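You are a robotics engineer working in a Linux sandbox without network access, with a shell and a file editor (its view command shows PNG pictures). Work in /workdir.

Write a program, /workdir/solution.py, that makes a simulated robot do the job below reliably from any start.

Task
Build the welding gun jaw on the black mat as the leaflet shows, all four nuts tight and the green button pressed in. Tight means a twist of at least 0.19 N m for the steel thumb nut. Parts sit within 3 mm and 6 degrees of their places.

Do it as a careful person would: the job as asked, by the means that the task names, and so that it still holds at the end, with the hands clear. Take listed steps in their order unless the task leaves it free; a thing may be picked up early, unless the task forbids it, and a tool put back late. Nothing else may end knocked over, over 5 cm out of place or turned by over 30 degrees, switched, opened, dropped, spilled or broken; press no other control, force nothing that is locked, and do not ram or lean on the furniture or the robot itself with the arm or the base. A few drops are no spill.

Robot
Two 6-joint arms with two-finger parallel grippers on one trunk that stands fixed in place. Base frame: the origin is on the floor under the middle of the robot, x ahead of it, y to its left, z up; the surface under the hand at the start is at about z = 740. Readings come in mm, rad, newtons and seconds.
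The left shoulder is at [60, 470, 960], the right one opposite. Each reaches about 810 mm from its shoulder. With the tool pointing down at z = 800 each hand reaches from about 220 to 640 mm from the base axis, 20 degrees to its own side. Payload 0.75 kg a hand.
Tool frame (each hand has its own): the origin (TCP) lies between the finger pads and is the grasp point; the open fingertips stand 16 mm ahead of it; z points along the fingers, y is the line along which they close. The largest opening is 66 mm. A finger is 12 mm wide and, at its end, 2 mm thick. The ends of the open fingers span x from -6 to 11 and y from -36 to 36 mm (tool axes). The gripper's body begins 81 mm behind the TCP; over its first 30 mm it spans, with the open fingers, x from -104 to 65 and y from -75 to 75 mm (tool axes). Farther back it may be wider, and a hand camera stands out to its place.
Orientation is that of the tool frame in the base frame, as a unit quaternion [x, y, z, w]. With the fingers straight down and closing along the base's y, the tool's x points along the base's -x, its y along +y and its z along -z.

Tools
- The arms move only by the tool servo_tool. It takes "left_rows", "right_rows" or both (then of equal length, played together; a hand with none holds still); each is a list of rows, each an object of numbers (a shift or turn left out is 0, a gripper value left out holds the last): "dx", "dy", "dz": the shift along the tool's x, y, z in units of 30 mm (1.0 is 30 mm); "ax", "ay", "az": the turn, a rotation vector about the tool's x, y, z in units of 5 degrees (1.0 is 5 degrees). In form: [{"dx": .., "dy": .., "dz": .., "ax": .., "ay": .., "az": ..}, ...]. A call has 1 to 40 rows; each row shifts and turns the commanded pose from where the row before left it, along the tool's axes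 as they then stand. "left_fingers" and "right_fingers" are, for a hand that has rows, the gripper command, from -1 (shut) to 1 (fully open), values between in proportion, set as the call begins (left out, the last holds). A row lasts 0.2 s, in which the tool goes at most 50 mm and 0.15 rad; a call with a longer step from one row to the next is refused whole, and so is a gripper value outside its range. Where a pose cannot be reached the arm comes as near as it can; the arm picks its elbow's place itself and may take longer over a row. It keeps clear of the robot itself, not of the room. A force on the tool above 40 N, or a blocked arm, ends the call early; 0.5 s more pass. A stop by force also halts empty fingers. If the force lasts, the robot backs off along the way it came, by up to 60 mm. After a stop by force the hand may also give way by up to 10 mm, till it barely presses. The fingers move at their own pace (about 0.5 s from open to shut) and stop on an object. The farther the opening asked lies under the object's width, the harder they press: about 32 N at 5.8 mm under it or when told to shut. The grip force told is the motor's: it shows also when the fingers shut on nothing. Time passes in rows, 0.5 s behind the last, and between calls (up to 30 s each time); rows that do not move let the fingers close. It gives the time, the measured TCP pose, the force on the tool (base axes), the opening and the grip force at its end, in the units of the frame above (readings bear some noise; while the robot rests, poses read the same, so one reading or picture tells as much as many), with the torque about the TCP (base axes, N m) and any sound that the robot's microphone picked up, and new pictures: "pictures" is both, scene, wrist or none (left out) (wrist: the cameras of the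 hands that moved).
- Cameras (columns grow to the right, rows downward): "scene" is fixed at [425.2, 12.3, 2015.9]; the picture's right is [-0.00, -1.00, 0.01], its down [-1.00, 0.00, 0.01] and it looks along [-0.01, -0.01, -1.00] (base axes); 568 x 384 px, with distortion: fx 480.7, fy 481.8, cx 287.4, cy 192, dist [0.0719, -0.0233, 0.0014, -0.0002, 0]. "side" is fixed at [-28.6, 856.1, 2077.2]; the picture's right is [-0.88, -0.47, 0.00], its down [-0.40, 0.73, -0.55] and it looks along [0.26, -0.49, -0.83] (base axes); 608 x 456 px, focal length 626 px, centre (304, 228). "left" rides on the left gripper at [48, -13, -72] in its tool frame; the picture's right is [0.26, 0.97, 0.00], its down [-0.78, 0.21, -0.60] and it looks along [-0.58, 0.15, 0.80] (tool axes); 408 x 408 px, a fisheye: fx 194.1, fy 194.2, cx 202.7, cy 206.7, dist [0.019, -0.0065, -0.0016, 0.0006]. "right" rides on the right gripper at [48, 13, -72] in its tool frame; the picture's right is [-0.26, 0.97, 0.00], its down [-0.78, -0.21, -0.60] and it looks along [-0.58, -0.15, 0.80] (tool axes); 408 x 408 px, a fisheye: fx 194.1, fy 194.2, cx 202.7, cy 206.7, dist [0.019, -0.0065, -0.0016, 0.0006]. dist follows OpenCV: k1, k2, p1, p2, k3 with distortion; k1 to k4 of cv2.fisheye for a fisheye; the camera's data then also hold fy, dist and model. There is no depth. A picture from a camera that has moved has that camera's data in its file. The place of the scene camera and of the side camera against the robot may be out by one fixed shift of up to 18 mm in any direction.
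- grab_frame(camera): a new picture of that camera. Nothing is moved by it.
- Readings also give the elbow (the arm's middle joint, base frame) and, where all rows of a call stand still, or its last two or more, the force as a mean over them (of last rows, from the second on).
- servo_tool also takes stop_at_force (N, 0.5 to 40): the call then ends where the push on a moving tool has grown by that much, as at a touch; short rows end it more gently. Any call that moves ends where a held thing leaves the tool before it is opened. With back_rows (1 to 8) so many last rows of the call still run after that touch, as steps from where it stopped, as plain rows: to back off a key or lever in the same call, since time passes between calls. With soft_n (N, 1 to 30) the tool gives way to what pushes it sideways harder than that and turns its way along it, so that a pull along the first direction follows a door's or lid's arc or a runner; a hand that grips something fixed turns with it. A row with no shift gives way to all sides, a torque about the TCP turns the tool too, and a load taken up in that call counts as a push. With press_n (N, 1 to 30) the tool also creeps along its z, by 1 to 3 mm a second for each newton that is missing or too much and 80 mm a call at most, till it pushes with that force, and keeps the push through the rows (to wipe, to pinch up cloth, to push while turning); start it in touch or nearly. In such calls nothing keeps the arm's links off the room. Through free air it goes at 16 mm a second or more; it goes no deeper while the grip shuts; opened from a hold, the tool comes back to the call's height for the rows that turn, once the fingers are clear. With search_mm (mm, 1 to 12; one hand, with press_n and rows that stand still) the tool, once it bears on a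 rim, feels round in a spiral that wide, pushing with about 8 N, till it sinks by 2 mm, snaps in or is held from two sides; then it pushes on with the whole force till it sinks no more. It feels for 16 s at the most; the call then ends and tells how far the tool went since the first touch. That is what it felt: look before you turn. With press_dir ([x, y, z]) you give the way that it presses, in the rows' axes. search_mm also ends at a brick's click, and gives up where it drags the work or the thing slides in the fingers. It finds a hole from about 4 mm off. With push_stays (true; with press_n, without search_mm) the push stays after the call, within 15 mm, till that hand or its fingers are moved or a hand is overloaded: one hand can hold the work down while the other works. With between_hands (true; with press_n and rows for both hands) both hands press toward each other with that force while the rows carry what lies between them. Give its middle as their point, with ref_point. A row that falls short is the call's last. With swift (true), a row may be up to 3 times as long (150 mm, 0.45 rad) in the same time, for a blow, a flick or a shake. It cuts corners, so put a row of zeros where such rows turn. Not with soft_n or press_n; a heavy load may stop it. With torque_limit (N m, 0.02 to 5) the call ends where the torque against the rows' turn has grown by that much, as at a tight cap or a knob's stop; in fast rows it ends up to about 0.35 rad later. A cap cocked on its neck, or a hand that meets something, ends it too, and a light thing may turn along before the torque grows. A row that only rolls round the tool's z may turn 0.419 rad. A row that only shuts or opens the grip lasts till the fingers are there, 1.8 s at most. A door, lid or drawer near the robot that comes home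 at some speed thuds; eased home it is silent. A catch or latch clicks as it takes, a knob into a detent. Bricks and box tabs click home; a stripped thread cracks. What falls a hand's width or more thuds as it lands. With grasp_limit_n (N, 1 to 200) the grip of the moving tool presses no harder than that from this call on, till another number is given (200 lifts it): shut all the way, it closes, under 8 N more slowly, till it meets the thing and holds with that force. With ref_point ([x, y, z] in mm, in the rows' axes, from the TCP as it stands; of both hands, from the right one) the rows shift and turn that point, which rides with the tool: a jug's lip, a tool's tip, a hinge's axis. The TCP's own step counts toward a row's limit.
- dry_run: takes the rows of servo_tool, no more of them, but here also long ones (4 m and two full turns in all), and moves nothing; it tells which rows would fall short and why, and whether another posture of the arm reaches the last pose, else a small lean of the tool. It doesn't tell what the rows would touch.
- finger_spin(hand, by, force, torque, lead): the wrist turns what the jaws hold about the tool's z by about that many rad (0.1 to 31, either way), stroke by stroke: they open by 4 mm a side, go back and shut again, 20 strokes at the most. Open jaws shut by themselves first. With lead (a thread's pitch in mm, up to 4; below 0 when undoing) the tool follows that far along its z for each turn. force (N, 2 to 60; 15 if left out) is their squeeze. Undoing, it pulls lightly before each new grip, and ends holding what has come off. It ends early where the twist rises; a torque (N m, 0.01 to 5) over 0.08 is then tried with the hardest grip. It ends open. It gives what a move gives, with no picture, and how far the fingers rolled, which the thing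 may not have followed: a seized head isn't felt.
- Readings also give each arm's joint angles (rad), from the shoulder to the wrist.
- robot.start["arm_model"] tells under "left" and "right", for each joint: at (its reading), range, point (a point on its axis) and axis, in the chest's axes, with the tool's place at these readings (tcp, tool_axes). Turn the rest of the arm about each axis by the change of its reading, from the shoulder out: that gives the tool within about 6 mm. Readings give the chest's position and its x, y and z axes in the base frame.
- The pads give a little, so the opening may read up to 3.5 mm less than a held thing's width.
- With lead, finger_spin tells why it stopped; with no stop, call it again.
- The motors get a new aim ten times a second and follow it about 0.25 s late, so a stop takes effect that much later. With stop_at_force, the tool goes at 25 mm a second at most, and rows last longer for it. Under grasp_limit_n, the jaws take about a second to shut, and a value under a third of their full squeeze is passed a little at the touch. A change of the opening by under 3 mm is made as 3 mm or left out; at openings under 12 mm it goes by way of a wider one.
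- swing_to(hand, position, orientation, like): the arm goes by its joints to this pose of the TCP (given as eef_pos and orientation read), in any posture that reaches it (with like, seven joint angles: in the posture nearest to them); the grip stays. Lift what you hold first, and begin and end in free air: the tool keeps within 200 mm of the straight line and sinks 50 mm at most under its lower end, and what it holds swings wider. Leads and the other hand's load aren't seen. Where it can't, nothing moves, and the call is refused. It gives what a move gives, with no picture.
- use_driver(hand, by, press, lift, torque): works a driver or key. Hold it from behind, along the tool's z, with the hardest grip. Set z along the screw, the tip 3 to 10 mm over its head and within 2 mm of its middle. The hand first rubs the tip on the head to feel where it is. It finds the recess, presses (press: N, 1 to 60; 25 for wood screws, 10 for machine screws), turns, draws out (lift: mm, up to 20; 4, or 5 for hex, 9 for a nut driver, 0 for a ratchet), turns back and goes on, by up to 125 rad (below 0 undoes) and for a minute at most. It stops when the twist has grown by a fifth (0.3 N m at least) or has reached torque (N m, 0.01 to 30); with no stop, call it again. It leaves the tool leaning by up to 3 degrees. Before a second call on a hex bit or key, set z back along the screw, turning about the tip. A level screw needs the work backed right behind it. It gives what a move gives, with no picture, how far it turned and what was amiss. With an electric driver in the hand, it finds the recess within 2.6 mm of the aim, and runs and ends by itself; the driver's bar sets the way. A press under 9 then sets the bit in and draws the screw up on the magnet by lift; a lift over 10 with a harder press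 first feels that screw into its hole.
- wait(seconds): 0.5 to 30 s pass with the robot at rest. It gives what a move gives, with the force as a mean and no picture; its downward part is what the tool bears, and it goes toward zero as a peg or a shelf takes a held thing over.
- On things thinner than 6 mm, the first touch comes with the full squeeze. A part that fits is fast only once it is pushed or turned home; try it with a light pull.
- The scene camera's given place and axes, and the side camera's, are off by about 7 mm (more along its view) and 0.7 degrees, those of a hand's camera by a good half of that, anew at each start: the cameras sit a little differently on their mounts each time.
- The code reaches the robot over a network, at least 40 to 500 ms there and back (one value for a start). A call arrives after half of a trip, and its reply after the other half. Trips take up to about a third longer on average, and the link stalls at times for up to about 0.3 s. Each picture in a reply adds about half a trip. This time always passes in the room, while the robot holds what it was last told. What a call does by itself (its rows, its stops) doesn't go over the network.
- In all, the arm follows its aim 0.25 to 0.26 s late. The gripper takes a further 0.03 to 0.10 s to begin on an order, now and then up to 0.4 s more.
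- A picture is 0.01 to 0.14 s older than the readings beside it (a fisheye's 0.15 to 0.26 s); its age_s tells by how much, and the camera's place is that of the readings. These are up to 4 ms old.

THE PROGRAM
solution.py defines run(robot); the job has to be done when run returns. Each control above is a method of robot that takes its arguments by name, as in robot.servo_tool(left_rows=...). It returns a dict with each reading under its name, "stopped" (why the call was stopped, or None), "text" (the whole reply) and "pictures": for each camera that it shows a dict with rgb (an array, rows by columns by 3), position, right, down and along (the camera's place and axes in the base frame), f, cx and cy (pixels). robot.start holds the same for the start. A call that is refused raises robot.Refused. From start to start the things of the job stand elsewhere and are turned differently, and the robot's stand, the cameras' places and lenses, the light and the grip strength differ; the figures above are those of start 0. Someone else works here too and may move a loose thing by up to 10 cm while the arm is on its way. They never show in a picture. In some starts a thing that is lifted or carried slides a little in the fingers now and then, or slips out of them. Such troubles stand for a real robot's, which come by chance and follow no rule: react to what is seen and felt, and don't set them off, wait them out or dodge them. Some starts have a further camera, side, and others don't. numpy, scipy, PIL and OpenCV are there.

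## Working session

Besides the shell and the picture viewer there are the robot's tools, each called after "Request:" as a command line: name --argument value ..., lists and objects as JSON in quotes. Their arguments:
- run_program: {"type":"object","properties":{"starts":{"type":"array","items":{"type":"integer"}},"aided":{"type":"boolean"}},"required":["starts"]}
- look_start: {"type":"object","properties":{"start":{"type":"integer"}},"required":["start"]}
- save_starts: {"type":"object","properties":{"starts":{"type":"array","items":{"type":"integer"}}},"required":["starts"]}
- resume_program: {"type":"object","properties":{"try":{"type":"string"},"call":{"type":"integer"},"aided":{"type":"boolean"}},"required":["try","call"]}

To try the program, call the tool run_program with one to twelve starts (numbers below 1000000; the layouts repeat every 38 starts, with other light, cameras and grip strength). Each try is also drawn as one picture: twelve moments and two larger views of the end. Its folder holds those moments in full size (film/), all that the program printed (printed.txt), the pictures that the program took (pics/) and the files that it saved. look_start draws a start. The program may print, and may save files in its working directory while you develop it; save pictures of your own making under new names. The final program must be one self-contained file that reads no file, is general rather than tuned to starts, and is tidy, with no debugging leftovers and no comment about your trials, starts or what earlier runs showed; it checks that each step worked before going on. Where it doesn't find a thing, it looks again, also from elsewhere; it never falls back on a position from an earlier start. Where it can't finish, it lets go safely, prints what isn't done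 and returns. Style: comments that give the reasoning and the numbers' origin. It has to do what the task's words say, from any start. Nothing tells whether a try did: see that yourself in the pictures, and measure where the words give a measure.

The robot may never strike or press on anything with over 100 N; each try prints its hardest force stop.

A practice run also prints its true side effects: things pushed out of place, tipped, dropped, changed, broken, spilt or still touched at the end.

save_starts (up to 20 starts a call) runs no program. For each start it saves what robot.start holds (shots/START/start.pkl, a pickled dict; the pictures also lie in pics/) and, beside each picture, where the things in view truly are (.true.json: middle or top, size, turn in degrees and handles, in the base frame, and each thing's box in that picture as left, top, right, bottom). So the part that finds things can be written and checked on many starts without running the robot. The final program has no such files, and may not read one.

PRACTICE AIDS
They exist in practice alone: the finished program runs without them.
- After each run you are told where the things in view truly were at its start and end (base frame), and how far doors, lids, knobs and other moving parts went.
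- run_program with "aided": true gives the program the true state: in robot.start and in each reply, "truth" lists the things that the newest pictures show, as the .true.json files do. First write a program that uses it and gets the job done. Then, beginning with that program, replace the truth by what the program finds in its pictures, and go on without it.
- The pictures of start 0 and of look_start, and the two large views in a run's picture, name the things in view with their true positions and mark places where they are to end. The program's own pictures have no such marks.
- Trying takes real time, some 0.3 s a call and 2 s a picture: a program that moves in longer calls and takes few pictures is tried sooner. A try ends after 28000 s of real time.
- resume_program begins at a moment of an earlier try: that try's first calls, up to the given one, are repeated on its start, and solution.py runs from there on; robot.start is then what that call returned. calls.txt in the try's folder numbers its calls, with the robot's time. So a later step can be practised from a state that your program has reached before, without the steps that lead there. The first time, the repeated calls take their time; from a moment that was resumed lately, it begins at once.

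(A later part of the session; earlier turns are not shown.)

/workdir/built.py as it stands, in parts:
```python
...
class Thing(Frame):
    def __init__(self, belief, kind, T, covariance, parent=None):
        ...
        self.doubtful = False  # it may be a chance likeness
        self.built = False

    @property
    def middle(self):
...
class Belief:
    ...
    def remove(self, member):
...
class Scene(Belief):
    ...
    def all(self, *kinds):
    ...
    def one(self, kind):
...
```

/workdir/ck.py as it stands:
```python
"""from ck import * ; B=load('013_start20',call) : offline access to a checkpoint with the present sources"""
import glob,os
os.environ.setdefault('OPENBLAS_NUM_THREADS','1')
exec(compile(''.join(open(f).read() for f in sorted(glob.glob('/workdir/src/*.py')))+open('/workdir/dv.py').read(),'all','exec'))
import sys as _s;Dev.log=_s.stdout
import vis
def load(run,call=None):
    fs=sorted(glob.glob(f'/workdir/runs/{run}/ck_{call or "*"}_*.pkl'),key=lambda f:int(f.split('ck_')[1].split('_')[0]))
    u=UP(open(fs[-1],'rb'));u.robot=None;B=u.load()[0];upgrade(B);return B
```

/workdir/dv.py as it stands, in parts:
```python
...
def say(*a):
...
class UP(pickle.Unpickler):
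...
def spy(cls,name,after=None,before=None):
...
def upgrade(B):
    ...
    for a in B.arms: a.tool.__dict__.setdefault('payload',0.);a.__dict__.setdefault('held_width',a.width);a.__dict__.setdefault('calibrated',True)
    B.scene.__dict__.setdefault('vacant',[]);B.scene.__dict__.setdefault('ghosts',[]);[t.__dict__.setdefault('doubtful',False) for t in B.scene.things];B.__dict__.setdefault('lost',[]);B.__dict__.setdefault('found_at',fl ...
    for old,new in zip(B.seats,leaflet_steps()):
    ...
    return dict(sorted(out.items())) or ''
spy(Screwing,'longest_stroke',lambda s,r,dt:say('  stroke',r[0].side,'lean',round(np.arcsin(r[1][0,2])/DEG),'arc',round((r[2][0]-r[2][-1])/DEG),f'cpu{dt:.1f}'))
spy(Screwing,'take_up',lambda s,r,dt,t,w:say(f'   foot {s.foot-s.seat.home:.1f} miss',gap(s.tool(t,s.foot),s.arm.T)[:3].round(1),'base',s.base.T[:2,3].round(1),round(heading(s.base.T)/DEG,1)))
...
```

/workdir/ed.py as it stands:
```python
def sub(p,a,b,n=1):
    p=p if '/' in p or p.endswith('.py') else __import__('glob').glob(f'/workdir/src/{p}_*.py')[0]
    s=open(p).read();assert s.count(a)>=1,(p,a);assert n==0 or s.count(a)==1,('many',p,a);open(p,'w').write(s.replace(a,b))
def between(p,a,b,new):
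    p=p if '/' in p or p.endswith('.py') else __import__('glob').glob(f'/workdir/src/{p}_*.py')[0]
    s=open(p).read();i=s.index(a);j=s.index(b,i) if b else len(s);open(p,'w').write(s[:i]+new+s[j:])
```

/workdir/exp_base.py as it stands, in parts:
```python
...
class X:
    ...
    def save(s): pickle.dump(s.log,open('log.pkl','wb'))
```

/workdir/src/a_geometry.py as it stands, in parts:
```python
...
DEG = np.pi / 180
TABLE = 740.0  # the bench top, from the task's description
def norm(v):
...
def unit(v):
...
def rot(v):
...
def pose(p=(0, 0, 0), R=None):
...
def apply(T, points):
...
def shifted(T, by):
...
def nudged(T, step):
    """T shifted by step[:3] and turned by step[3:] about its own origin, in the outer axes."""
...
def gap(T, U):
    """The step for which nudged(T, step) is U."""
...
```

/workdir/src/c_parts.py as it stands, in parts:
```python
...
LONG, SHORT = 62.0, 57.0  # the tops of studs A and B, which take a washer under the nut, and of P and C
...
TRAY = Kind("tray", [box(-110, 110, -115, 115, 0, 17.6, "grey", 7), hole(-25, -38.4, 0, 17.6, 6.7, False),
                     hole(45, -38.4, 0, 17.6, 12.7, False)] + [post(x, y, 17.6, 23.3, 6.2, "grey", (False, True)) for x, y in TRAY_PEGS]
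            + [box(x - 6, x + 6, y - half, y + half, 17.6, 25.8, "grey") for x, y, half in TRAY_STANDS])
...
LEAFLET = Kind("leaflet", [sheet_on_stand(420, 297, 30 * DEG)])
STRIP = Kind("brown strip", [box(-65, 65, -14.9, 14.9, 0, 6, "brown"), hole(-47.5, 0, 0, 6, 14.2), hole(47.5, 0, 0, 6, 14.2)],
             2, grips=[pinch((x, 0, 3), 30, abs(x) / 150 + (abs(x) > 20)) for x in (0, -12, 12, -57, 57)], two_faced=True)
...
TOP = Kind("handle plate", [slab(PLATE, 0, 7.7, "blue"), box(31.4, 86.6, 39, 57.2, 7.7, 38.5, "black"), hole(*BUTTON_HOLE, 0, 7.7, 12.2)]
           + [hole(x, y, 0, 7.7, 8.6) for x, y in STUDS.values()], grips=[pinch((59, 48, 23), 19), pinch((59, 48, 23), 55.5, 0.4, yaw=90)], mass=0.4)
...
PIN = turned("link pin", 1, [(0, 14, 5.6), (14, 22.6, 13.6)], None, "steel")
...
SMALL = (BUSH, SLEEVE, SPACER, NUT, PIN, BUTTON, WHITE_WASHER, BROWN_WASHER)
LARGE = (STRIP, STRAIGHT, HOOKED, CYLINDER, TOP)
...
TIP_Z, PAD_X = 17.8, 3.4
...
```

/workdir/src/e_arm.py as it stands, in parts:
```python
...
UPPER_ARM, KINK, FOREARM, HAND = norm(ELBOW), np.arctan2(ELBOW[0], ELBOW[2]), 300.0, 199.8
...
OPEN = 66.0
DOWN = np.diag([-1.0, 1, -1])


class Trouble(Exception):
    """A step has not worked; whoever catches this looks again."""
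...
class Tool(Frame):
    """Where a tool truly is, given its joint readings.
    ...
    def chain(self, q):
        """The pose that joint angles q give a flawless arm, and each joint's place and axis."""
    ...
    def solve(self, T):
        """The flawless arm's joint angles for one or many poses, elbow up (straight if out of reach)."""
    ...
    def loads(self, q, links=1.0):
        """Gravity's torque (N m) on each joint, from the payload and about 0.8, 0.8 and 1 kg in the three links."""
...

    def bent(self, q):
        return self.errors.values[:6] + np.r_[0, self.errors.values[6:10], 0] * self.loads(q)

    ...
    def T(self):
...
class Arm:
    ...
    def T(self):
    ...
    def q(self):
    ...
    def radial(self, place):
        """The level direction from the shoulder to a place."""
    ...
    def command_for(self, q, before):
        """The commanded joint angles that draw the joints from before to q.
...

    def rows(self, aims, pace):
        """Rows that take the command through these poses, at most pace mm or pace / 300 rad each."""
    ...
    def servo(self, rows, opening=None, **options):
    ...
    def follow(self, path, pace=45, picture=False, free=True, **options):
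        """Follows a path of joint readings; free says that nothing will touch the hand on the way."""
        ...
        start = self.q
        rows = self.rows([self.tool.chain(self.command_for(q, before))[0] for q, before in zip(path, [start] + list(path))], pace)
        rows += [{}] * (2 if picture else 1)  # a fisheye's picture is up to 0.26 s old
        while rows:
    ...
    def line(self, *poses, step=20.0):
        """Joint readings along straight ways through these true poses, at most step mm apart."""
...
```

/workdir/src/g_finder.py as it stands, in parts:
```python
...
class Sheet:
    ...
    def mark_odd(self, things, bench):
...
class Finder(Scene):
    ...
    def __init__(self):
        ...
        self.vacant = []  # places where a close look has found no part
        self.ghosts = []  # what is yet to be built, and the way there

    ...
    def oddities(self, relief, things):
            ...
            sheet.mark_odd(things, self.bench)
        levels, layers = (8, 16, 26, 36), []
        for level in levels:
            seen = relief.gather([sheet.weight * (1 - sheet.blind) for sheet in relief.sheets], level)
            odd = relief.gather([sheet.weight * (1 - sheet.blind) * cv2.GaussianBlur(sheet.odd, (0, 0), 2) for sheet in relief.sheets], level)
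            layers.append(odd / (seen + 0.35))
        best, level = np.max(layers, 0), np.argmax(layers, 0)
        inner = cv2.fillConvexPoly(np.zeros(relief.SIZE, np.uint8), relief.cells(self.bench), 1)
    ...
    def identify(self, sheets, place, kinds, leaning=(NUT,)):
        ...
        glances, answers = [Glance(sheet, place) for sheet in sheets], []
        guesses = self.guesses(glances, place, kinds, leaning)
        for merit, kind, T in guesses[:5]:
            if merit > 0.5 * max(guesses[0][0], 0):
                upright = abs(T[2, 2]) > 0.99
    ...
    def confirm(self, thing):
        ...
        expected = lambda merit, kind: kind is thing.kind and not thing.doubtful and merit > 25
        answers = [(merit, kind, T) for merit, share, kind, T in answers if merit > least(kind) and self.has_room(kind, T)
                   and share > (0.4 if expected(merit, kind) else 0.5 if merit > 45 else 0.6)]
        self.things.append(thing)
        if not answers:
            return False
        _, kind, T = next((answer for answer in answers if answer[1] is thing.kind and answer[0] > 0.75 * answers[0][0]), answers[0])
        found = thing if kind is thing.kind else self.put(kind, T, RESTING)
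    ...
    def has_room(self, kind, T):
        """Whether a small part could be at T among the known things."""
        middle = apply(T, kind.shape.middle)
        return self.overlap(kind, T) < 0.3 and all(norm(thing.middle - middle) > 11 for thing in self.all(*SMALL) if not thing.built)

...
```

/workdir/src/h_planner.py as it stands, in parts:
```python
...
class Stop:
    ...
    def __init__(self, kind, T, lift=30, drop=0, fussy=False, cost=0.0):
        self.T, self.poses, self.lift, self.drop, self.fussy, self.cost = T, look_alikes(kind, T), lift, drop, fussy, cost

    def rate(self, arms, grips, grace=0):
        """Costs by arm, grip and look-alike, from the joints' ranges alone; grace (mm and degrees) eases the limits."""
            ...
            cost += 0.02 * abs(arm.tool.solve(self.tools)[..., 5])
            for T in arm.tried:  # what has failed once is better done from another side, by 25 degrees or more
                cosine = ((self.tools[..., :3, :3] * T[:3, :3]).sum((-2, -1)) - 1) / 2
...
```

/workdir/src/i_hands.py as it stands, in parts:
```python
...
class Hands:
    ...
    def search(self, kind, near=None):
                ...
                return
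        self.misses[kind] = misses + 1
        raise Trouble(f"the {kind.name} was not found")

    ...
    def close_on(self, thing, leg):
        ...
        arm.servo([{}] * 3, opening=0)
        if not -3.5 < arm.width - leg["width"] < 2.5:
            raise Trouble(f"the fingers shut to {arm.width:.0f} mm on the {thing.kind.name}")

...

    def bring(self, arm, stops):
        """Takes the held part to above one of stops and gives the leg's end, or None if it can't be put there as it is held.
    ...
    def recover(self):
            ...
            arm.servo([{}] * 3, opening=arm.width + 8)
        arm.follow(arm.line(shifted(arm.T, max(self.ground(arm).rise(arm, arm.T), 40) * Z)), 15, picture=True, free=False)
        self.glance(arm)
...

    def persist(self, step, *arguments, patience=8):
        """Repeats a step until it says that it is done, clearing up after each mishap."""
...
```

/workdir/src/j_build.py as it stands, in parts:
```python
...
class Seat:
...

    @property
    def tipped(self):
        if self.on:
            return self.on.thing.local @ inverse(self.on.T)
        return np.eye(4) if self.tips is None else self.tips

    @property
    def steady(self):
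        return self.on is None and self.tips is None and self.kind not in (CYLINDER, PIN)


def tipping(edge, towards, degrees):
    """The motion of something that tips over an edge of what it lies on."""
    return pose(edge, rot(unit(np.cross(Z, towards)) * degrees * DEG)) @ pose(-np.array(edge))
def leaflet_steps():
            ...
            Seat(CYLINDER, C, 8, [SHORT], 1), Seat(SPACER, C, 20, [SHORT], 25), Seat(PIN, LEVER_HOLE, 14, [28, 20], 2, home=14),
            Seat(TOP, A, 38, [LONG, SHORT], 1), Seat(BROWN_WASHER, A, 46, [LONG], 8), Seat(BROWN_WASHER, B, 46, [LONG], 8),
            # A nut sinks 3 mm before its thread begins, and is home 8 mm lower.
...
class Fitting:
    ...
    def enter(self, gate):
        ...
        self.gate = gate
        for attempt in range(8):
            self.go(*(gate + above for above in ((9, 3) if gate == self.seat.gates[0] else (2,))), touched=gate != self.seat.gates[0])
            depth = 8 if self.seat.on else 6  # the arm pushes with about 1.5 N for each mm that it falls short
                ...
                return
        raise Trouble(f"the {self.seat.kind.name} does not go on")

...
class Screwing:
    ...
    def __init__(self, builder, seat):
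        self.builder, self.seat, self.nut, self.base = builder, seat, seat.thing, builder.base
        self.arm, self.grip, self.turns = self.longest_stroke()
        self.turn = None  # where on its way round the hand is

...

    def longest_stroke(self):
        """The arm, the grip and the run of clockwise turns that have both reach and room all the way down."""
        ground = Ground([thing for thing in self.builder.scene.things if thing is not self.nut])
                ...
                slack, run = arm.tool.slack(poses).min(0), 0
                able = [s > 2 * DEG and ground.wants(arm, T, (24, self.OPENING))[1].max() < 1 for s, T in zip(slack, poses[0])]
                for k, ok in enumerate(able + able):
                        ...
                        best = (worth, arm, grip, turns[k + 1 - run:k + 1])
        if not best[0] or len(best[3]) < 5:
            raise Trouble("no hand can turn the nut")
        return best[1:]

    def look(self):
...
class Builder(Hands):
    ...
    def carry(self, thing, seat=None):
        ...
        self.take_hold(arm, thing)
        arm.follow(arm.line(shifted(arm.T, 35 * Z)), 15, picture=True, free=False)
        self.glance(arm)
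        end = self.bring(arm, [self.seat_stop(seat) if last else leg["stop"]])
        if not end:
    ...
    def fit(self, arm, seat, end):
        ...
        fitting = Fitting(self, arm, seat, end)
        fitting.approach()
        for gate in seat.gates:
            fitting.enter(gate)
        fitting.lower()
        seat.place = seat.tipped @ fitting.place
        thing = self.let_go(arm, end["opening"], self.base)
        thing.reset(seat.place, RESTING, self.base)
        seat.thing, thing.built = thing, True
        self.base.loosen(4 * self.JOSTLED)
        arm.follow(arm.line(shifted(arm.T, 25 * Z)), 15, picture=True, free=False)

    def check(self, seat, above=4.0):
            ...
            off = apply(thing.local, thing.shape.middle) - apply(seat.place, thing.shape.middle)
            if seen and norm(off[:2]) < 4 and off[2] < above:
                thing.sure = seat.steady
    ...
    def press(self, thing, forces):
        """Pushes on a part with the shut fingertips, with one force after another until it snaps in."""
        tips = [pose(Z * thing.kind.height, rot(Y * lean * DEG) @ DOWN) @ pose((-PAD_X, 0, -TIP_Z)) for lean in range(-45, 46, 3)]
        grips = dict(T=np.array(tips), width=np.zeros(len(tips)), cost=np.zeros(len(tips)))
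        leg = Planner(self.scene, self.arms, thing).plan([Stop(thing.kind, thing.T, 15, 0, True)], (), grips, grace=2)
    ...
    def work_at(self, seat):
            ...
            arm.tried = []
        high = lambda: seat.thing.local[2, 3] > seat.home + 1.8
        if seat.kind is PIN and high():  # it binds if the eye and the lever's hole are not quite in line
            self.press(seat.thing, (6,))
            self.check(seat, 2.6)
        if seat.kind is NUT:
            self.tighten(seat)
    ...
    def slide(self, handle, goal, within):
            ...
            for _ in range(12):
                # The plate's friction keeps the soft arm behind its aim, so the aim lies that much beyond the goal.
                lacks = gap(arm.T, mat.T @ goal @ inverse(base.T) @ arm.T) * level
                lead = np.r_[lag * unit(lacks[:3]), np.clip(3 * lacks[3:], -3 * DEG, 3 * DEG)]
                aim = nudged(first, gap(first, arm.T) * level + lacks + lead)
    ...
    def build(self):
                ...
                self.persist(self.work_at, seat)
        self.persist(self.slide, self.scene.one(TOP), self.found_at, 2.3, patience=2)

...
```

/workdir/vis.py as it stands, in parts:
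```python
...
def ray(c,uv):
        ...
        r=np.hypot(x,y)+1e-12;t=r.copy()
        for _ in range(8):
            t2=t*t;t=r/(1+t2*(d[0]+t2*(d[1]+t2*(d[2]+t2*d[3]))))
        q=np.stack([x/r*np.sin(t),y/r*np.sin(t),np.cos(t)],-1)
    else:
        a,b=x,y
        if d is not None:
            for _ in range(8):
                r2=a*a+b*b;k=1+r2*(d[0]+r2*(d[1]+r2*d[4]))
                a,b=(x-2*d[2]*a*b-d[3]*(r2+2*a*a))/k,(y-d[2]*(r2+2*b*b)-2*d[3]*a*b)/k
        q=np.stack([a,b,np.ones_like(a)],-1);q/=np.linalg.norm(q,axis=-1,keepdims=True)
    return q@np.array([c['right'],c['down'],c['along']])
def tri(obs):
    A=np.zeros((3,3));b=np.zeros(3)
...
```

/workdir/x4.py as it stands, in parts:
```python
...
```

```bash
cd /workdir; cat > t61.py <<'E'
import glob,re
for f in sorted(glob.glob('runs/04[0-2]_start*/log.txt')):
    for l in open(f):
        m=re.search(r'confirm (\w+ \w+) (True|False) (\[.*?\]) (\[.*\]) cpu',l)
        if m:
            a=eval(m[4])
            if len(a)>1 and a[0][1]>12:
                b=max(a,key=lambda x:x[1]*x[2])
                if b is not a[0] and max(x[2] for x in a)>.55 and (m[2]=='True' or b[1]>25): print(f[5:-8],l.split(']')[0],m[1],m[2],m[3],a[:4])
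E
python3 t61.py | cut -c1-220; cat > t62.py <<'E'
import glob,re,collections
import numpy as np
R=collections.defaultdict(list);T=collections.defaultdict(list)
for f in sorted(glob.glob('runs/04[0-2]_start*/log.txt')):
    s=None;last=None
    for l in open(f):
        m=re.search(r' SEAT (\d+)',l)
        if m: s=int(m[1])
        m=re.search(r'gate (\S+) h (\S+) miss \[(.*)\]',l)
        if m: last=[float(m[2])]+list(map(float,m[3].split()))
        m=re.search(r'RESULT \[(.*?)\]',l)
        if m:
            R[s].append(float(m[1].split()[2]))
            if last: T[s].append((round(np.hypot(last[3],last[4]),1),round(last[0]+abs(last[4])*.83,1)));last=None
for s in sorted(R): print(s,'dz max',sorted(R[s])[-3:],'tilt',sorted(t for t,_ in T[s])[-4:], 'hi', sorted(h for _,h in T[s])[-5:] if s in(4,8) else '')
E
python3 t62.py
```

```text
040_start14 [91 318s white washer True [578. 367. 771.] [('washer', 165, 0.58, 16), ('washer', 163, 0.81, 0), ('washer', 115, 0.33, 59)]
040_start14 [201 632s white washer True [577. 442. 771.] [('washer', 189, 0.54, 21), ('washer', 174, 0.84, 0), ('washer', 149, 0.33, 49)]
040_start20 [156 553s white washer True [486. 387. 771.] [('washer', 177, 0.53, 22), ('washer', 163, 0.82, 0), ('washer', 48, 0.38, 76)]
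040_start22 [166 545s white washer True [526. 445. 771.] [('washer', 183, 0.59, 25), ('washer', 157, 0.84, 1), ('washer', 133, 0.35, 49)]
040_start30 [224 744s white washer True [531. 287. 771.] [('washer', 165, 0.58, 23), ('washer', 165, 0.9, 0), ('washer', 82, 0.38, 69)]
042_start0 [270 1042s white washer True [632. 336. 772.] [('washer', 177, 0.5, 25), ('washer', 170, 0.85, 0), ('washer', 65, 0.34, 74)]
042_start12 [191 623s white washer True [624. 501. 771.] [('washer', 171, 0.54, 23), ('washer', 153, 0.89, 1), ('washer', 53, 0.32, 72)]
042_start16 [102 380s white washer True [533. 411. 771.] [('washer', 180, 0.51, 25), ('washer', 160, 0.91, 1), ('washer', 116, 0.31, 60)]
042_start16 [232 851s white washer True [534. 486. 771.] [('washer', 156, 0.55, 24), ('washer', 147, 0.87, 1), ('washer', 41, 0.35, 67)]
042_start2 [89 291s white washer True [529. 265. 772.] [('washer', 181, 0.57, 28), ('washer', 178, 0.88, 0), ('washer', 87, 0.37, 50)]
042_start20 [155 557s white washer True [485. 389. 771.] [('washer', 168, 0.55, 23), ('washer', 160, 0.87, 0), ('washer', 132, 0.38, 51)]
042_start23 [186 580s white washer True [579. 341. 773.] [('washer', 186, 0.56, 26), ('washer', 183, 0.84, 0), ('washer', 151, 0.38, 51)]
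042_start30 [213 756s thumb nut True [258. 222. 766.] [('nut', 74, 0.82, 3), ('nut', 72, 0.85, 1), ('nut', 46, 0.6, 66), ('nut', 43, 0.47, 138)]
042_start30 [255 896s white washer True [530. 285. 769.] [('washer', 166, 0.52, 19), ('washer', 161, 0.88, 0), ('washer', 73, 0.39, 72)]
042_start31 [705 2237s thumb nut True [386.  39. 751.] [('nut', 61, 0.52, 62), ('nut', 60, 0.67, 86), ('nut', 53, 0.4, 179), ('nut', 47, 0.41, 1)]
042_start7 [36 152s link pin True [491. 229. 746.] [('nut', 31, 0.3, 61), ('pin', 30, 0.68, 67), ('pin', 28, 0.56, 71), ('nut', 16, 0.24, 93)]
042_start7 [83 277s white washer True [634. 362. 771.] [('washer', 180, 0.52, 25), ('washer', 175, 0.86, 0), ('washer', 81, 0.34, 70)]
042_start7 [94 300s white washer True [631. 362. 772.] [('washer', 198, 0.54, 27), ('washer', 182, 0.87, 0), ('washer', 113, 0.31, 60)]
042_start7 [227 651s white washer True [634. 438. 770.] [('washer', 185, 0.56, 21), ('washer', 166, 0.88, 0), ('washer', 97, 0.34, 66)]
042_start7 [311 883s link pin True [491. 228. 746.] [('pin', 32, 0.66, 67), ('pin', 32, 0.68, 66), ('nut', 29, 0.4, 112), ('nut', 27, 0.32, 65)]
0 dz max [0.64, 0.64, 0.69] tilt [np.float64(2.4), np.float64(2.6), np.float64(2.6), np.float64(2.8)] hi 
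1 dz max [0.83, 0.89, 3.87] tilt [np.float64(1.3), np.float64(1.3), np.float64(1.5), np.float64(2.9)] hi 
2 dz max [0.93, 0.98, 2.38] tilt [np.float64(1.4), np.float64(1.5), np.float64(2.7), np.float64(8.6)] hi 
3 dz max [-0.28, -0.21, -0.06] tilt [np.float64(0.8), np.float64(0.8), np.float64(0.9), np.float64(1.0)] hi 
4 dz max [0.16, 0.24, 0.36] tilt [np.float64(2.7), np.float64(2.8), np.float64(2.8), np.float64(3.4)] hi [13.1, 13.3, 13.4, 14.1, 15.0]
5 dz max [1.31, 1.41, 1.49] tilt [np.float64(2.0), np.float64(5.5), np.float64(5.7), np.float64(5.8)] hi 
6 dz max [0.34, 0.38, 0.42] tilt [np.float64(0.5), np.float64(0.7), np.float64(0.8), np.float64(1.1)] hi 
7 dz max [0.08, 0.49, 1.3] tilt [np.float64(0.7), np.float64(1.0), np.float64(1.2), np.float64(1.4)] hi 
8 dz max [0.02, 0.56, 2.76] tilt [np.float64(0.4), np.float64(0.4), np.float64(0.7), np.float64(3.0)] hi [33.9, 34.1, 35.2, 35.9, 37.2]
9 dz max [1.22, 1.71, 1.99] tilt [np.float64(1.0), np.float64(1.0), np.float64(1.1), np.float64(1.6)] hi 
10 dz max [0.63, 0.65, 2.32] tilt [np.float64(2.9), np.float64(3.9), np.float64(6.9), np.float64(9.0)] hi 
11 dz max [1.18, 1.41, 3.32] tilt [np.float64(2.5), np.float64(2.5), np.float64(2.5), np.float64(2.5)] hi 
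12 dz max [1.16, 1.39, 3.34] tilt [np.float64(0.5), np.float64(0.8), np.float64(1.2), np.float64(1.7)] hi 
13 dz max [-0.76, -0.15, 3.14] tilt [np.float64(0.9), np.float64(1.1), np.float64(1.1), np.float64(1.6)] hi 
14 dz max [0.16, 0.33, 2.45] tilt [np.float64(1.2), np.float64(1.2), np.float64(2.1), np.float64(3.0)] hi 
15 dz max [0.68, 1.0, 1.17] tilt [np.float64(0.4), np.float64(0.4), np.float64(0.4), np.float64(1.5)] hi 
16 dz max [1.01, 1.06, 1.47] tilt [np.float64(0.5), np.float64(0.9), np.float64(1.2), np.float64(1.2)] hi 
17 dz max [0.69, 0.91, 1.62] tilt [np.float64(0.4), np.float64(0.5), np.float64(0.5), np.float64(0.8)] hi 
18 dz max [0.66, 0.66, 1.02] tilt [np.float64(0.5), np.float64(0.6), np.float64(0.6), np.float64(1.2)] hi 
19 dz max [-1.7, -1.64, -0.95] tilt [np.float64(0.5), np.float64(1.1), np.float64(1.7), np.float64(7.1)] hi 
```

```bash
cd /workdir; cat > t63.py <<'E'
from ck import *
u=UP(open(sys.argv[1],'rb'));u.robot=None;S,t=u.load()
print(t.kind.name,t.middle,S.supports(t.middle))
others=[o for o in S.things if o is not t];sheets=[Sheet(v) for v in S.views]
for sh in sheets: sh.mark_odd(others,S.bench)
S.things.remove(t)
gl=[Glance(sh,t.middle) for sh in sheets]
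for m,k,T in S.guesses(gl,t.middle,SMALL,SMALL)[:22]: print(round(float(m)),k.name,round(np.arccos(T[2,2])/DEG),apply(T,k.shape.middle).round())
ims=[]
for g in gl:
    c=g.centre.astype(int);ims.append(cv2.resize(g.view.rgb[max(c[1]-50,0):c[1]+50,c[0]-50:c[0]+50],(400,400),interpolation=cv2.INTER_CUBIC))
    for a in (g.odd,(g.paint('white')+1)/2): ims.append(cv2.resize(np.dstack([np.uint8(np.clip(a,0,1)*255)]*3),(400,400)))
vis.save('a',vis.mont(ims,3))
E
python3 t63.py runs/042_start5/cf_56.pkl
```

```text
white sleeve [264.   388.   762.85] [np.float64(-0.29122414262019447), np.float64(4.7087758573798055), np.float64(17.0)]
63 thumb nut 32 [272. 388. 756.]
50 thumb nut 148 [272. 390. 758.]
49 thumb nut 0 [270. 392. 752.]
48 thumb nut 120 [272. 386. 759.]
48 thumb nut 52 [273. 390. 756.]
48 thumb nut 90 [273. 390. 757.]
48 thumb nut 60 [273. 388. 757.]
43 thumb nut 180 [272. 391. 752.]
34 white sleeve 32 [268. 386. 756.]
33 link pin 0 [273. 388. 756.]
31 white sleeve 0 [273. 386. 755.]
28 link pin 60 [270. 388. 765.]
25 link pin 120 [268. 388. 756.]
24 link pin 32 [272. 388. 756.]
24 link pin 180 [270. 388. 756.]
24 link pin 148 [273. 386. 753.]
23 white sleeve 60 [272. 385. 758.]
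22 link pin 90 [273. 382. 764.]
22 link pin 74 [270. 386. 763.]
13 white sleeve 90 [273. 386. 751.]
11 black spacer 32 [268. 390. 757.]
8 black spacer 90 [270. 388. 753.]
```

View /workdir/v/a.png

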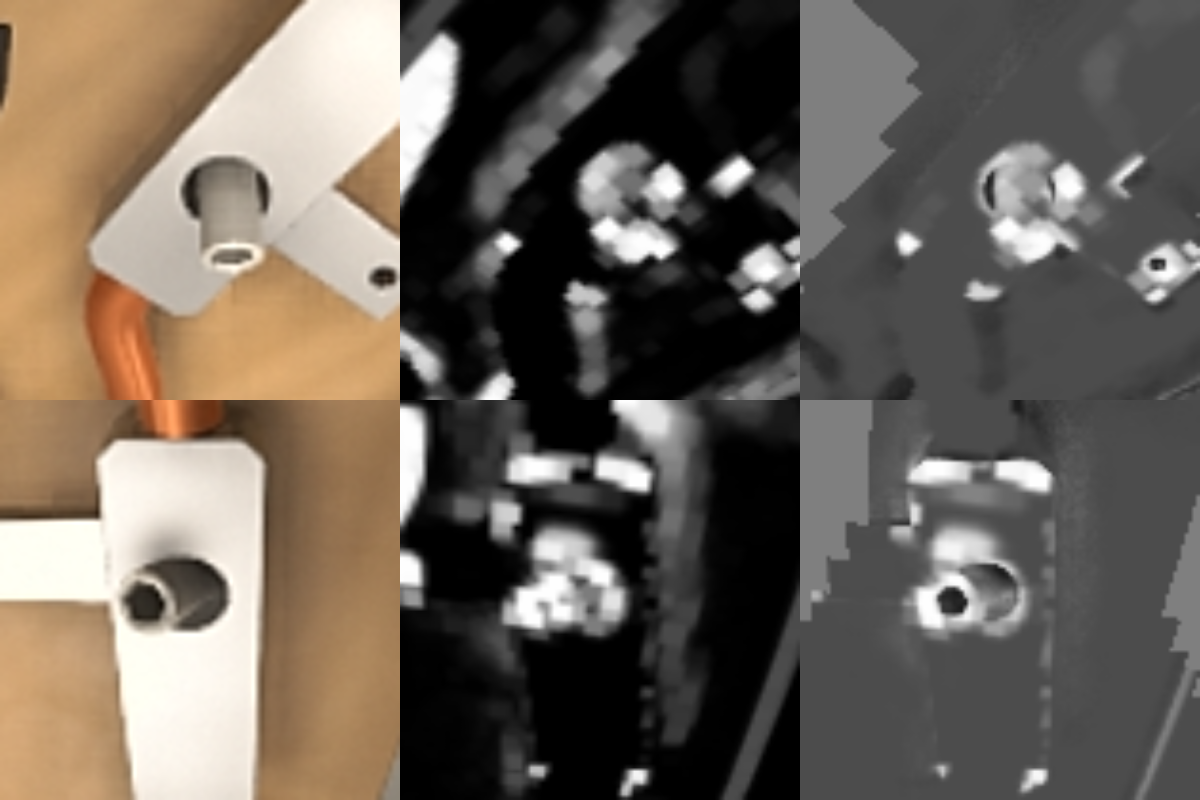

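```bash
cd /workdir; cat > e7.py <<'E'
from ed import *
# ---- the shoulder's load
sub('e','''DOWN = np.diag([-1.0, 1, -1])
''','''DOWN = np.diag([-1.0, 1, -1])
HEAVY = 11.4  # N m on the shoulder, by Tool.loads; from about 12.2 on its motor can hold the arm out, but not raise it
''')
sub('e','''    def bent(self, q):''','''    def strain(self, T, payload):
        """The shoulder's entry of loads() at one or many poses."""
        waist, pitch = np.moveaxis(self.solve(T)[..., :2], -1, 0)
        tip, along = (v[..., 0] * np.cos(waist) + v[..., 1] * np.sin(waist) for v in (T[..., :3, 3] - self.shoulder, T[..., :3, 2]))
        return 9.8e-3 * (0.8 * UPPER_ARM * np.sin(pitch + KINK) + 0.9 * (tip - HAND * along) + (0.5 + payload) * tip)

    def bent(self, q):''')
between('e','    def rows(self, aims, pace):','    @property\n    def emptied','''    def rows(self, q, before, pace):
        """Rows that draw the joints from before to q, at most pace mm or pace / 300 rad each."""
        if q[1] < before[1] and self.tool.loads(q)[1] > HEAVY - 0.8:  # the shoulder has little left to speed up with
            pace = min(pace, 15)
        step, rows = gap(self.aim, self.tool.chain(self.command_for(q, before))[0]), []
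        count = int(max(norm(step[:3]) / pace, norm(step[3:]) / min(pace / 300, 0.14))) + 1
        for _ in range(count):
            R = self.aim[:3, :3]
            rows.append(dict(zip(("dx", "dy", "dz", "ax", "ay", "az"), map(float, np.r_[step[:3] / 30 @ R, step[3:] / (5 * DEG) @ R] / count))))
            self.aim = nudged(self.aim, step / count)
        return rows

''')
sub('e','''        rows = self.rows([self.tool.chain(self.command_for(q, before))[0] for q, before in zip(path, [start] + list(path))], pace)
''','''        rows = [row for q, before in zip(path, [start] + list(path)) for row in self.rows(q, before, pace)]
''')
sub('h','''        self.T, self.poses, self.lift, self.drop, self.fussy, self.cost = T, look_alikes(kind, T), lift, drop, fussy, cost
''','''        self.T, self.poses, self.lift, self.drop, self.fussy, self.cost = T, look_alikes(kind, T), lift, drop, fussy, cost
        self.mass = kind.mass
''')
sub('h','''            for T in arm.tried:''','''            cost += (0.8 if self.fussy else 0.4) * np.maximum(arm.tool.strain(self.tools, self.mass) - HEAVY, 0)
            for T in arm.tried:''')
sub('i','''    def bring(self, arm, stops):''','''    def lift(self, arm, height):
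        """Raises the hand. A part that is too heavy so far out is first drawn nearer along the bench, the freest way."""
        T, ways = arm.T, []
        excess = lambda shift: arm.tool.strain(shifted(T, shift), arm.tool.payload) - HEAVY - 0.3
        if arm.held and excess(0 * Z) > 0:
            ground, cloud = self.ground(arm), arm.held.cloud[::3]
            for turn in (0, 25, -25, 50, -50):
                shifts = np.arange(1, 30)[:, None] * -5 * rot(Z * turn * DEG) @ arm.radial(T[:3, 3]) if False else np.outer(-5 * np.arange(1, 30), rot(Z * turn * DEG) @ arm.radial(T[:3, 3]))
                shifts = shifts[:1 + sum(excess(shift) > 0 for shift in shifts)]
                hits = sum((ground.under(cloud + shift, 3) > cloud[:, 2] + 5).sum() for shift in shifts)
                ways.append((hits + len(shifts), shifts[-1]))
            arm.follow(arm.line(shifted(T, min(ways, key=lambda way: way[0])[1] + 2 * Z)), 8, free=False)
        arm.follow(arm.line(shifted(arm.T, height * Z)), 15, picture=True, free=False)
        self.glance(arm)

    def bring(self, arm, stops):''')
sub('i','''np.arange(1, 30)[:, None] * -5 * rot(Z * turn * DEG) @ arm.radial(T[:3, 3]) if False else ''','')
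between('i','''        arm.follow(arm.line(shifted(arm.T, max(self.ground(arm).rise''','    def persist(','''        try:
            self.lift(arm, max(self.ground(arm).rise(arm, arm.T), 40))
        except Trouble:  # what does not come up stays behind
            if arm.held:
                self.lose(self.let_go(arm, arm.width + 10))
            raise
        if arm.held:
            self.set_aside(arm)

''')
sub('j','''        arm.follow(arm.line(shifted(arm.T, 35 * Z)), 15, picture=True, free=False)
        self.glance(arm)
''','''        self.lift(arm, 35)
''')
# ---- a part that slips out over its seat
sub('j','''        fitting.approach()
        for gate in seat.gates:
            fitting.enter(gate)
        fitting.lower()
''','''        try:
            fitting.approach()
            for gate in seat.gates:
                fitting.enter(gate)
            fitting.lower()
        except Trouble:  # if it has slipped out here, it may well have dropped into place; the check will tell
            arm.servo([{}] * 2)
            if not arm.emptied:
                raise
''')
# ---- entering
sub('j','''    @property
    def key(self):''','''    @property
    def askew(self):
        """Whether it has met a rim and swung in the pads; a part's play on its stud allows it 9 degrees at most."""
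        return norm(self.miss[3:5]) > 11 * DEG

    @property
    def entered(self):
        """Whether it is past the gate's rim; a strip can rest on one sleeve while it dips onto the other."""
        other_end = 47.5 * abs(self.miss[4]) - 0.6 if self.seat.kind is STRIP else 0
        return self.height + max(other_end, 0) <= self.gate - 2.2 and not self.askew

    @property
    def key(self):''')
between('j','''        for attempt in range(8):
            self.go(*(gate''','''        raise Trouble(f"the {self.seat.kind.name} does not go on")''','''        for _ in range(8):
            first = gate == self.seat.gates[0]
            if self.askew:  # the tool takes the swing up in free air
                self.go(gate + 12, touched=False)
            self.go(*(gate + above for above in ((9, 3) if first else (2,))), touched=not first)
            depth = 8 if self.seat.on else 6  # the arm pushes with about 1.5 N for each mm that it falls short
            self.go(gate - depth, step=2, pace=3)
            if not self.entered and not self.askew:
                self.wobble(gate - depth + 1)
            if self.entered:
                return
''')
sub('j','''            if seen and norm(off[:2]) < 4 and off[2] < above:''','''            lowest = apply(thing.local, thing.shape.cloud)[:, 2].min() - seat.T[2, 3]  # tells if it lies on a rim, however it should tip
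            if seen and norm(off[:2]) < 4 and max(off[2], lowest + 1) < above:''')
sub('j','''        high = lambda: seat.thing.local[2, 3] > seat.home + 1.8
        if seat.kind is PIN and high():  # it binds if the eye and the lever's hole are not quite in line
            self.press(seat.thing, (6,))
            self.check(seat, 2.6)
''','''        high = lambda: apply(seat.thing.local, seat.thing.kind.centre)[2] - seat.thing.kind.centre[2] > seat.home + 1.8
        # The pin binds if the eye and the lever's hole are not quite in line, and the plate has the tipped arms to level.
        if seat.kind in (PIN, TOP) and high():
            self.press(seat.thing, (6,) if seat.kind is PIN else (25,))
            self.check(seat, 2.6)
''')
sub('j','''Seat(TOP, A, 38, [LONG, SHORT], 1)''','''Seat(TOP, A, 38, [LONG, SHORT], 1, home=38)''')
sub('j','''        tips = [pose(Z * thing.kind.height, rot(Y * lean * DEG) @ DOWN) @ pose((-PAD_X, 0, -TIP_Z)) for lean in range(-45, 46, 3)]
''','''        top = np.r_[thing.kind.centre[:2], thing.kind.height]
        tips = [pose(top, rot(Z * turn * DEG) @ rot(Y * lean * DEG) @ DOWN) @ pose((-PAD_X, 0, -TIP_Z))
                for lean in range(-45, 46, 3) for turn in range(0, 1 if thing.kind.profile else 360, 30)]
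''')
# ---- nuts: a little less room will do if need be
sub('j','''        self.arm, self.grip, self.turns = self.longest_stroke()
''','''        stroke = self.longest_stroke(0) or self.longest_stroke(1.5)
        if not stroke:
            raise Trouble("no hand can turn the nut")
        self.arm, self.grip, self.turns = stroke
''')
sub('j','''    def longest_stroke(self):
        """The arm, the grip and the run of clockwise turns that have both reach and room all the way down."""''','''    def longest_stroke(self, grace):
        """The arm, the grip and the run of clockwise turns that have both reach and room all the way down, given grace (mm and degrees)."""''')
sub('j','''able = [s > 2 * DEG and ground.wants(arm, T, (24, self.OPENING))[1].max() < 1 for''','''able = [s > (2 - 2 * grace) * DEG and ground.wants(arm, T, (24, self.OPENING))[1].max() < 1 + grace for''')
sub('j','''        if not best[0] or len(best[3]) < 5:
            raise Trouble("no hand can turn the nut")
        return best[1:]
''','''        return best[0] and len(best[3]) >= (4 if grace else 7) and best[1:]
''')
# ---- sliding
sub('j','''                lead = np.r_[lag * unit(lacks[:3]), np''','''                lead = np.r_[lag * unit(lacks[:3]) + 5 * Z * (handle.kind is TOP), np''')
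sub('j','''so the aim lies that much beyond the goal.
''','''so the aim lies that much beyond the goal.
                # The finished jaw weighs 2 kg, and slides more easily if the hand bears some of that.
''')
sub('j','''        self.persist(self.slide, self.scene.one(TOP), self.found_at, 2.3, patience=2)''','''        self.attempt(self.slide, self.scene.one(TOP), self.found_at, 2.3, patience=2)''')
# ---- finder
sub('g','''        guesses = self.guesses(glances, place, kinds, leaning)
        for merit, kind, T in guesses[:5]:
''','''        guesses = [guess for guess in self.guesses(glances, place, kinds, leaning) if self.overlap(*guess[1:]) < 0.35]
        guesses = [guess for k, guess in enumerate(guesses) if sum(other[1] is guess[1] for other in guesses[:k]) < 4]
        for merit, kind, T in guesses[:6]:
''')
sub('g','''        answers = [(merit, kind, T) for merit, share, kind, T in answers if merit > least(kind) and self.has_room(kind, T)
                   and share > (0.4 if expected(merit, kind) else 0.5 if merit > 45 else 0.6)]
''','''        answers = sorted(((merit * share, kind, T) for merit, share, kind, T in answers if merit > least(kind) and self.has_room(kind, T)
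                          and share > (0.4 if expected(merit, kind) else 0.5 if merit > 45 else 0.6)), key=lambda answer: -answer[0])
''')
sub('g','''answer[0] > 0.75 * answers[0][0])''','''answer[0] > 0.65 * answers[0][0])''')
sub('g','''        middle = apply(T, kind.shape.middle)
        return self.overlap(kind, T) < 0.3 and all(''','''        middle, top = apply(T, kind.shape.middle), apply(T, kind.shape.cloud)[:, 2].max()
        mouths = [apply(thing.T, (x, y, z1)) for thing in self.all(*LARGE, TRAY) for x, y, _, z1, _ in thing.shape.bores]
        if any(norm((mouth - middle)[:2]) < 5 and top < mouth[2] + 2.5 for mouth in mouths):  # that is the dark hole itself
            return False
        if any(other is kind and norm(place - middle) < 8 for other, place in self.phantoms):
            return False
        return self.overlap(kind, T) < 0.3 and all(''')
sub('g','''        self.ghosts = []''','''        self.phantoms = []  # (kind, place) of likenesses on which the fingers have shut without meeting anything
        self.ghosts = []''')
sub('g','''        levels, layers = (8, 16, 26, 36), []
''','''        levels, layers = (8, 16, 26, 36, 46, 56), []
        ground = Ground([thing for thing in things if thing.kind not in (*SMALL, LEAFLET)])
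        places = relief.places(np.argwhere(np.ones(relief.SIZE)))
        floor = ground.under(places, 12).reshape(relief.SIZE) - TABLE
''')
sub('g','''            layers.append(odd / (seen + 0.35))
''','''            layers.append(odd / (seen + 0.35) * (level < floor + 20) * (floor < 70))  # nothing floats; the platform is higher
''')
sub('i','''        if not -3.5 < arm.width - leg["width"] < 2.5:
''','''        thing.missed += arm.width < 3
        if thing.missed > 1 and thing.kind in SMALL:
            self.scene.phantoms.append((thing.kind, thing.middle))
            self.lose(thing)
        if not -3.5 < arm.width - leg["width"] < 2.5:
''')
sub('i','''        self.misses[kind] = misses + 1
''','''        self.misses[kind], scene.phantoms = misses + 1, []
''')
sub('d','''        self.built = False
''','''        self.built = False
        self.missed = 0  # how often the fingers have shut on nothing where it seemed to be
''')
sub('dv.py','''B.scene.__dict__.setdefault('vacant',[]);''','''B.scene.__dict__.setdefault('vacant',[]);B.scene.__dict__.setdefault('phantoms',[]);[t.__dict__.setdefault('missed',0) for t in B.scene.things];''')
sub('dv.py','''spy(Screwing,'longest_stroke',lambda s,r,dt:say(''','''spy(Hands,'lift',None,lambda s,a,h:a.held and a.tool.payload and say(f'  lift strain {a.tool.strain(a.T,a.tool.payload):.1f} loads {a.tool.loads(a.q)[1]:.1f} at',a.T[:3,3].round()))
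spy(Screwing,'longest_stroke',lambda s,r,dt,g:r and say(''')
E
python3 e7.py && python3 mk.py dv.py x4.py && cat > t64.py <<'E'
from ck import *
for f in sys.argv[1:]:
    u=UP(open(f,'rb'));u.robot=None;S,t=u.load();S.phantoms=[];print(f[5:],end=' ');S.confirm(t)
E
python3 t64.py runs/042_start5/cf_56.pkl runs/042_start2/cf_*.pkl | cut -c1-230; cat t20.py | head -30; sed -n 1,30p t31.py
```

```text
built
042_start5/cf_56.pkl [0 0s]   confirm white sleeve True [269. 389. 755.] [('sleeve', 33, 0.81, 27), ('nut', 24, 0.56, 30), ('nut', 24, 0.55, 135), ('nut', 20, 0.57, 118), ('pin', 15, 0.67, 1), ('nut', 15, 0.54, 1)] cpu1.0
042_start2/cf_115.pkl [0 0s]   confirm white washer False [460. -51. 758.] [] cpu0.1
042_start2/cf_117.pkl [0 0s]   confirm white washer False [482. -34. 761.] [('washer', 46, 0.32, 1)] cpu0.3
042_start2/cf_119.pkl [0 0s]   confirm white washer False [ 490. -306.  743.] [] cpu0.2
042_start2/cf_121.pkl [0 0s]   confirm white washer False [ 522. -344.  761.] [] cpu0.2
042_start2/cf_123.pkl [0 0s]   confirm white washer False [ 590. -310.  743.] [] cpu0.7
042_start2/cf_30.pkl [0 0s]   confirm link pin True [610. 218. 750.] [('pin', 63, 0.93, 1), ('nut', 31, 0.3, 88)] cpu0.3
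042_start2/cf_32.pkl [0 0s]   confirm brass bush True [414. 133. 755.] [('bush', 125, 0.95, 1)] cpu0.3
042_start2/cf_46.pkl [0 0s]   confirm white sleeve True [487. 137. 745.] [('sleeve', 72, 0.85, 92), ('nut', 58, 0.55, 106), ('nut', 49, 0.43, 48)] cpu0.3
042_start2/cf_56.pkl [0 0s]   confirm white sleeve True [609. 287. 755.] [('sleeve', 93, 0.98, 1)] cpu0.3
042_start2/cf_72.pkl [0 0s]   confirm white sleeve True [469. 451. 747.] [('sleeve', 86, 0.82, 85), ('nut', 63, 0.68, 62), ('nut', 53, 0.38, 91), ('pin', 34, 0.41, 92)] cpu0.3
042_start2/cf_89.pkl [0 0s]   confirm white washer True [529. 264. 768.] [('washer', 181, 0.57, 28), ('washer', 178, 0.88, 0), ('washer', 87, 0.37, 50)] cpu0.9
from dev import *
import tab
OFF={STRIP:('brown insulating strip',(0,0,3)),STRAIGHT:('straight copper arm',(127.5,7.5,9)),HOOKED:('hooked copper arm',(37.5,22,9)),CYLINDER:('small air cylinder',(61,0,14)),TOP:('blue handle plate',(61.5,51,20))}
NAME={WHITE_WASHER:'white thrust washer',BROWN_WASHER:'brown insulating washer',BUSH:'brass pivot bush',SLEEVE:'white insulating sleeve',SPACER:'black spacer',PIN:'steel link pin',BUTTON:'green trigger button'}
for s in map(int,sys.argv[1:]):
    t=time.time();S,arms,d=big(s);T=tab.truth(s);out=[];t1=time.time()
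    S.find_small(Relief(S.views))
    for th in S.things:
        tilt=angle_between(th.T[:3,2],Z)/DEG
        if th.kind in OFF:
            n,o=OFF[th.kind];p=apply(th.T,o);tr=min((x for x in T if x['name']==n),key=lambda x:norm(x['centre']-p))
            if th.share<.78 or norm(p-tr['centre'])>8 or tilt>1.5: out.append(f"{th.kind.name[:5]} {th.share:.2f} e{norm(p-tr['centre']):.0f} t{tilt:.0f}")
        if th.kind in NAME:
            e=min([norm(x['centre']-th.middle) for x in T if x['name']==NAME[th.kind]]+[999])
            if e>9 or th.merit<22 or th.share<.55 or tilt>8: out.append(f"{'WRONG ' if e>9 else ''}{th.kind.name.split()[1]} m{th.merit:.0f} {th.share:.2f} e{e:.0f} t{tilt:.0f}")
        if th.kind is NUT: out.append(f"N m{th.merit:.0f} {th.share:.2f} z{th.middle[2]-740:.0f} t{tilt:.0f}")
    l=S.one(LEAFLET) or S.one(TRAY);r=S.one(RACK)
    print(s,f'{t1-t:.0f}+{time.time()-t1:.0f}s leaf {l.share:.2f}',(l.T[:2,3]-S.one(MAT).middle[:2]).round(),'rack',r and round(float(r.share),2),'LACK',[k.name for k in S.lacking(SMALL)],'\n    ',' | '.join(out),flush=True)
    ims=[]
    for th in S.all(*SMALL):
        if th.kind in(WHITE_WASHER,BROWN_WASHER): continue
        for v in (S.facing(th,S.views,2)*2)[:2]:
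            c=v.pixels(th.middle);im=draw(v,S,[th],s=3);ims.append(cv2.getRectSubPix(im,(90,90),tuple(map(float,c*3+1))))
    vis.save(f's{s}',vis.mont(ims,20))
from dev import *
import tab
NAME={WHITE_WASHER:'white thrust washer',BROWN_WASHER:'brown insulating washer',BUSH:'brass pivot bush',SLEEVE:'white insulating sleeve',SPACER:'black spacer',PIN:'steel link pin',BUTTON:'green trigger button'}
for s in map(int,sys.argv[1:]):
    S,arms,d=big(s);T=tab.truth(s);R=Relief(S.views)
    o=S.oddities;keep=[]
    S.oddities=lambda *a:keep.append(o(*a)) or keep[0]
    S.find_small(R)
    off=np.median([min((x['centre']-t.middle for x in T if x['name']==NAME[t.kind]),key=norm) for t in S.all(*NAME) if any(x['name']==NAME[t.kind] for x in T)],0)
    print(s,'unknown',len(S.unknown),'odd',len(keep[0]),off)
    for k,n in NAME.items():
        for x in T:
            if x['name']==n and all(norm(x['centre']-off-t.middle)>9 for t in S.all(k)):
                p=x['centre']-off
                near=[(i,round(float(w),2),round(norm((q-p)[:2]))) for i,(w,q) in enumerate(keep[0]) if norm((q-p)[:2])<22]
                ans=[(a[2].name.split()[1],round(float(a[0])),round(float(a[1]),2),round(norm(apply(a[3],a[2].shape.middle)-p))) for a in S.answers if norm((apply(a[3],a[2].shape.middle)-p)[:2])<20]
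                print('   MISS',n,x['centre'],'odd',near,'unk rank',[i for i,q in enumerate(S.unknown) if norm((q-p)[:2])<20],ans)
    im=np.clip(R.gather([sh.rgb.astype(np.float32)*sh.weight[...,None] for sh in R.sheets],8)/(R.layer('seen',8)[...,None]+1e-3),0,255).astype(np.uint8)
    im=cv2.resize(im,None,fx=2,fy=2)
    for i,q in enumerate(S.unknown): c=tuple(map(int,2*R.cells(q[None])[0]));cv2.circle(im,c,9,(255,0,0),1);cv2.putText(im,str(i),(c[0]+8,c[1]),0,.4,(255,0,0))
    for t in S.all(*SMALL): c=tuple(map(int,2*R.cells(t.middle[None])[0]));cv2.circle(im,c,14,(0,255,0),1);cv2.putText(im,f'{t.kind.name.split()[1][:3]}{t.merit:.0f}',(c[0]+12,c[1]+12),0,.4,(0,90,0))
    cv2.polylines(im,[2*R.cells(S.bench)],True,(0,0,255))
    vis.save(f's{s}',im[:,150:])
```

```bash
cd /workdir; cat dev.py | head -40; ls runs/04[0-2]*/survey.pkl runs/03[89]*/survey.pkl | wc -l
```

```text
import glob,pickle,json,sys,time,os
os.environ.setdefault('OPENBLAS_NUM_THREADS','1')
def _load():
    src=''.join(open(f).read() for f in sorted(glob.glob('/workdir/src/*.py')))
    if not os.path.exists('/workdir/built.py') or open('/workdir/built.py').read()!=src: open('/workdir/built.py','w').write(src)
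_load()
from built import *
import vis
np.set_printoptions(precision=2,suppress=True,linewidth=170)
def draw(v,S,things=None,s=2,col=(255,0,255),im=None):
    if im is None: im=cv2.resize(v.rgb,None,fx=s,fy=s,interpolation=cv2.INTER_CUBIC)
    for _,t,L in S.sightings(v,S.things if things is None else things,farthest=700,least=1):
        for p in v.pixels(L['points']):
            cv2.circle(im,tuple(np.round(((p+.5)*s-.5)*4).astype(int)),2,col,-1,cv2.LINE_AA,2)
    return im
def rect(v,T,x0,x1,y0,y1,z=0,res=0.25,grid=10):
    a,b=np.meshgrid(np.arange(x0,x1,res),np.arange(y1,y0,-res))
    P=apply(T,np.stack([a,b,a*0+z],-1));m=v.pixels(P).astype(np.float32)
    im=cv2.remap(v.rgb,m,None,cv2.INTER_CUBIC)
    if grid:
        for x in range(int(np.ceil(x0/grid))*grid,int(x1),grid):
            for y in range(int(np.ceil(y0/grid))*grid,int(y1),grid):
                cv2.circle(im,(int(round((x-x0)/res)),int(round((y1-y)/res))),2 if x or y else 4,(0,255,0) if x%(5*grid) or y%(5*grid) else (255,0,0),-1)
    return im
class Fake:
    def __init__(s,n): s.start=pickle.load(open(f'/workdir/shots/{n}/start.pkl','rb')) if isinstance(n,int) else n
def survey_data(s):
    return pickle.load(open(sorted(glob.glob(f'/workdir/runs/*_start{s}/survey.pkl'))[0],'rb'))
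def replay(s):
    d=survey_data(s);S=Scene();F=Fake(d['start']);arms={h:Arm(F,S,h) for h in('left','right')}
    for side,r in d['log']:
        arms[side].read(r);S.take(arms[side],r['pictures'][side])
    return S,arms,d
def big(s):
    d=survey_data(s);S=Finder();F=Fake(d['start']);arms={h:Arm(F,S,h) for h in('left','right')}
    for side,r in d['log']:
        arms[side].read(r);S.take(arms[side],r['pictures'][side])
    for a in arms.values():
        vs=[v for v in S.views if v.arm is a];a.wood=wood_colour(vs);S.calibrate(vs[:2])
    assert S.find_furniture()
42
```

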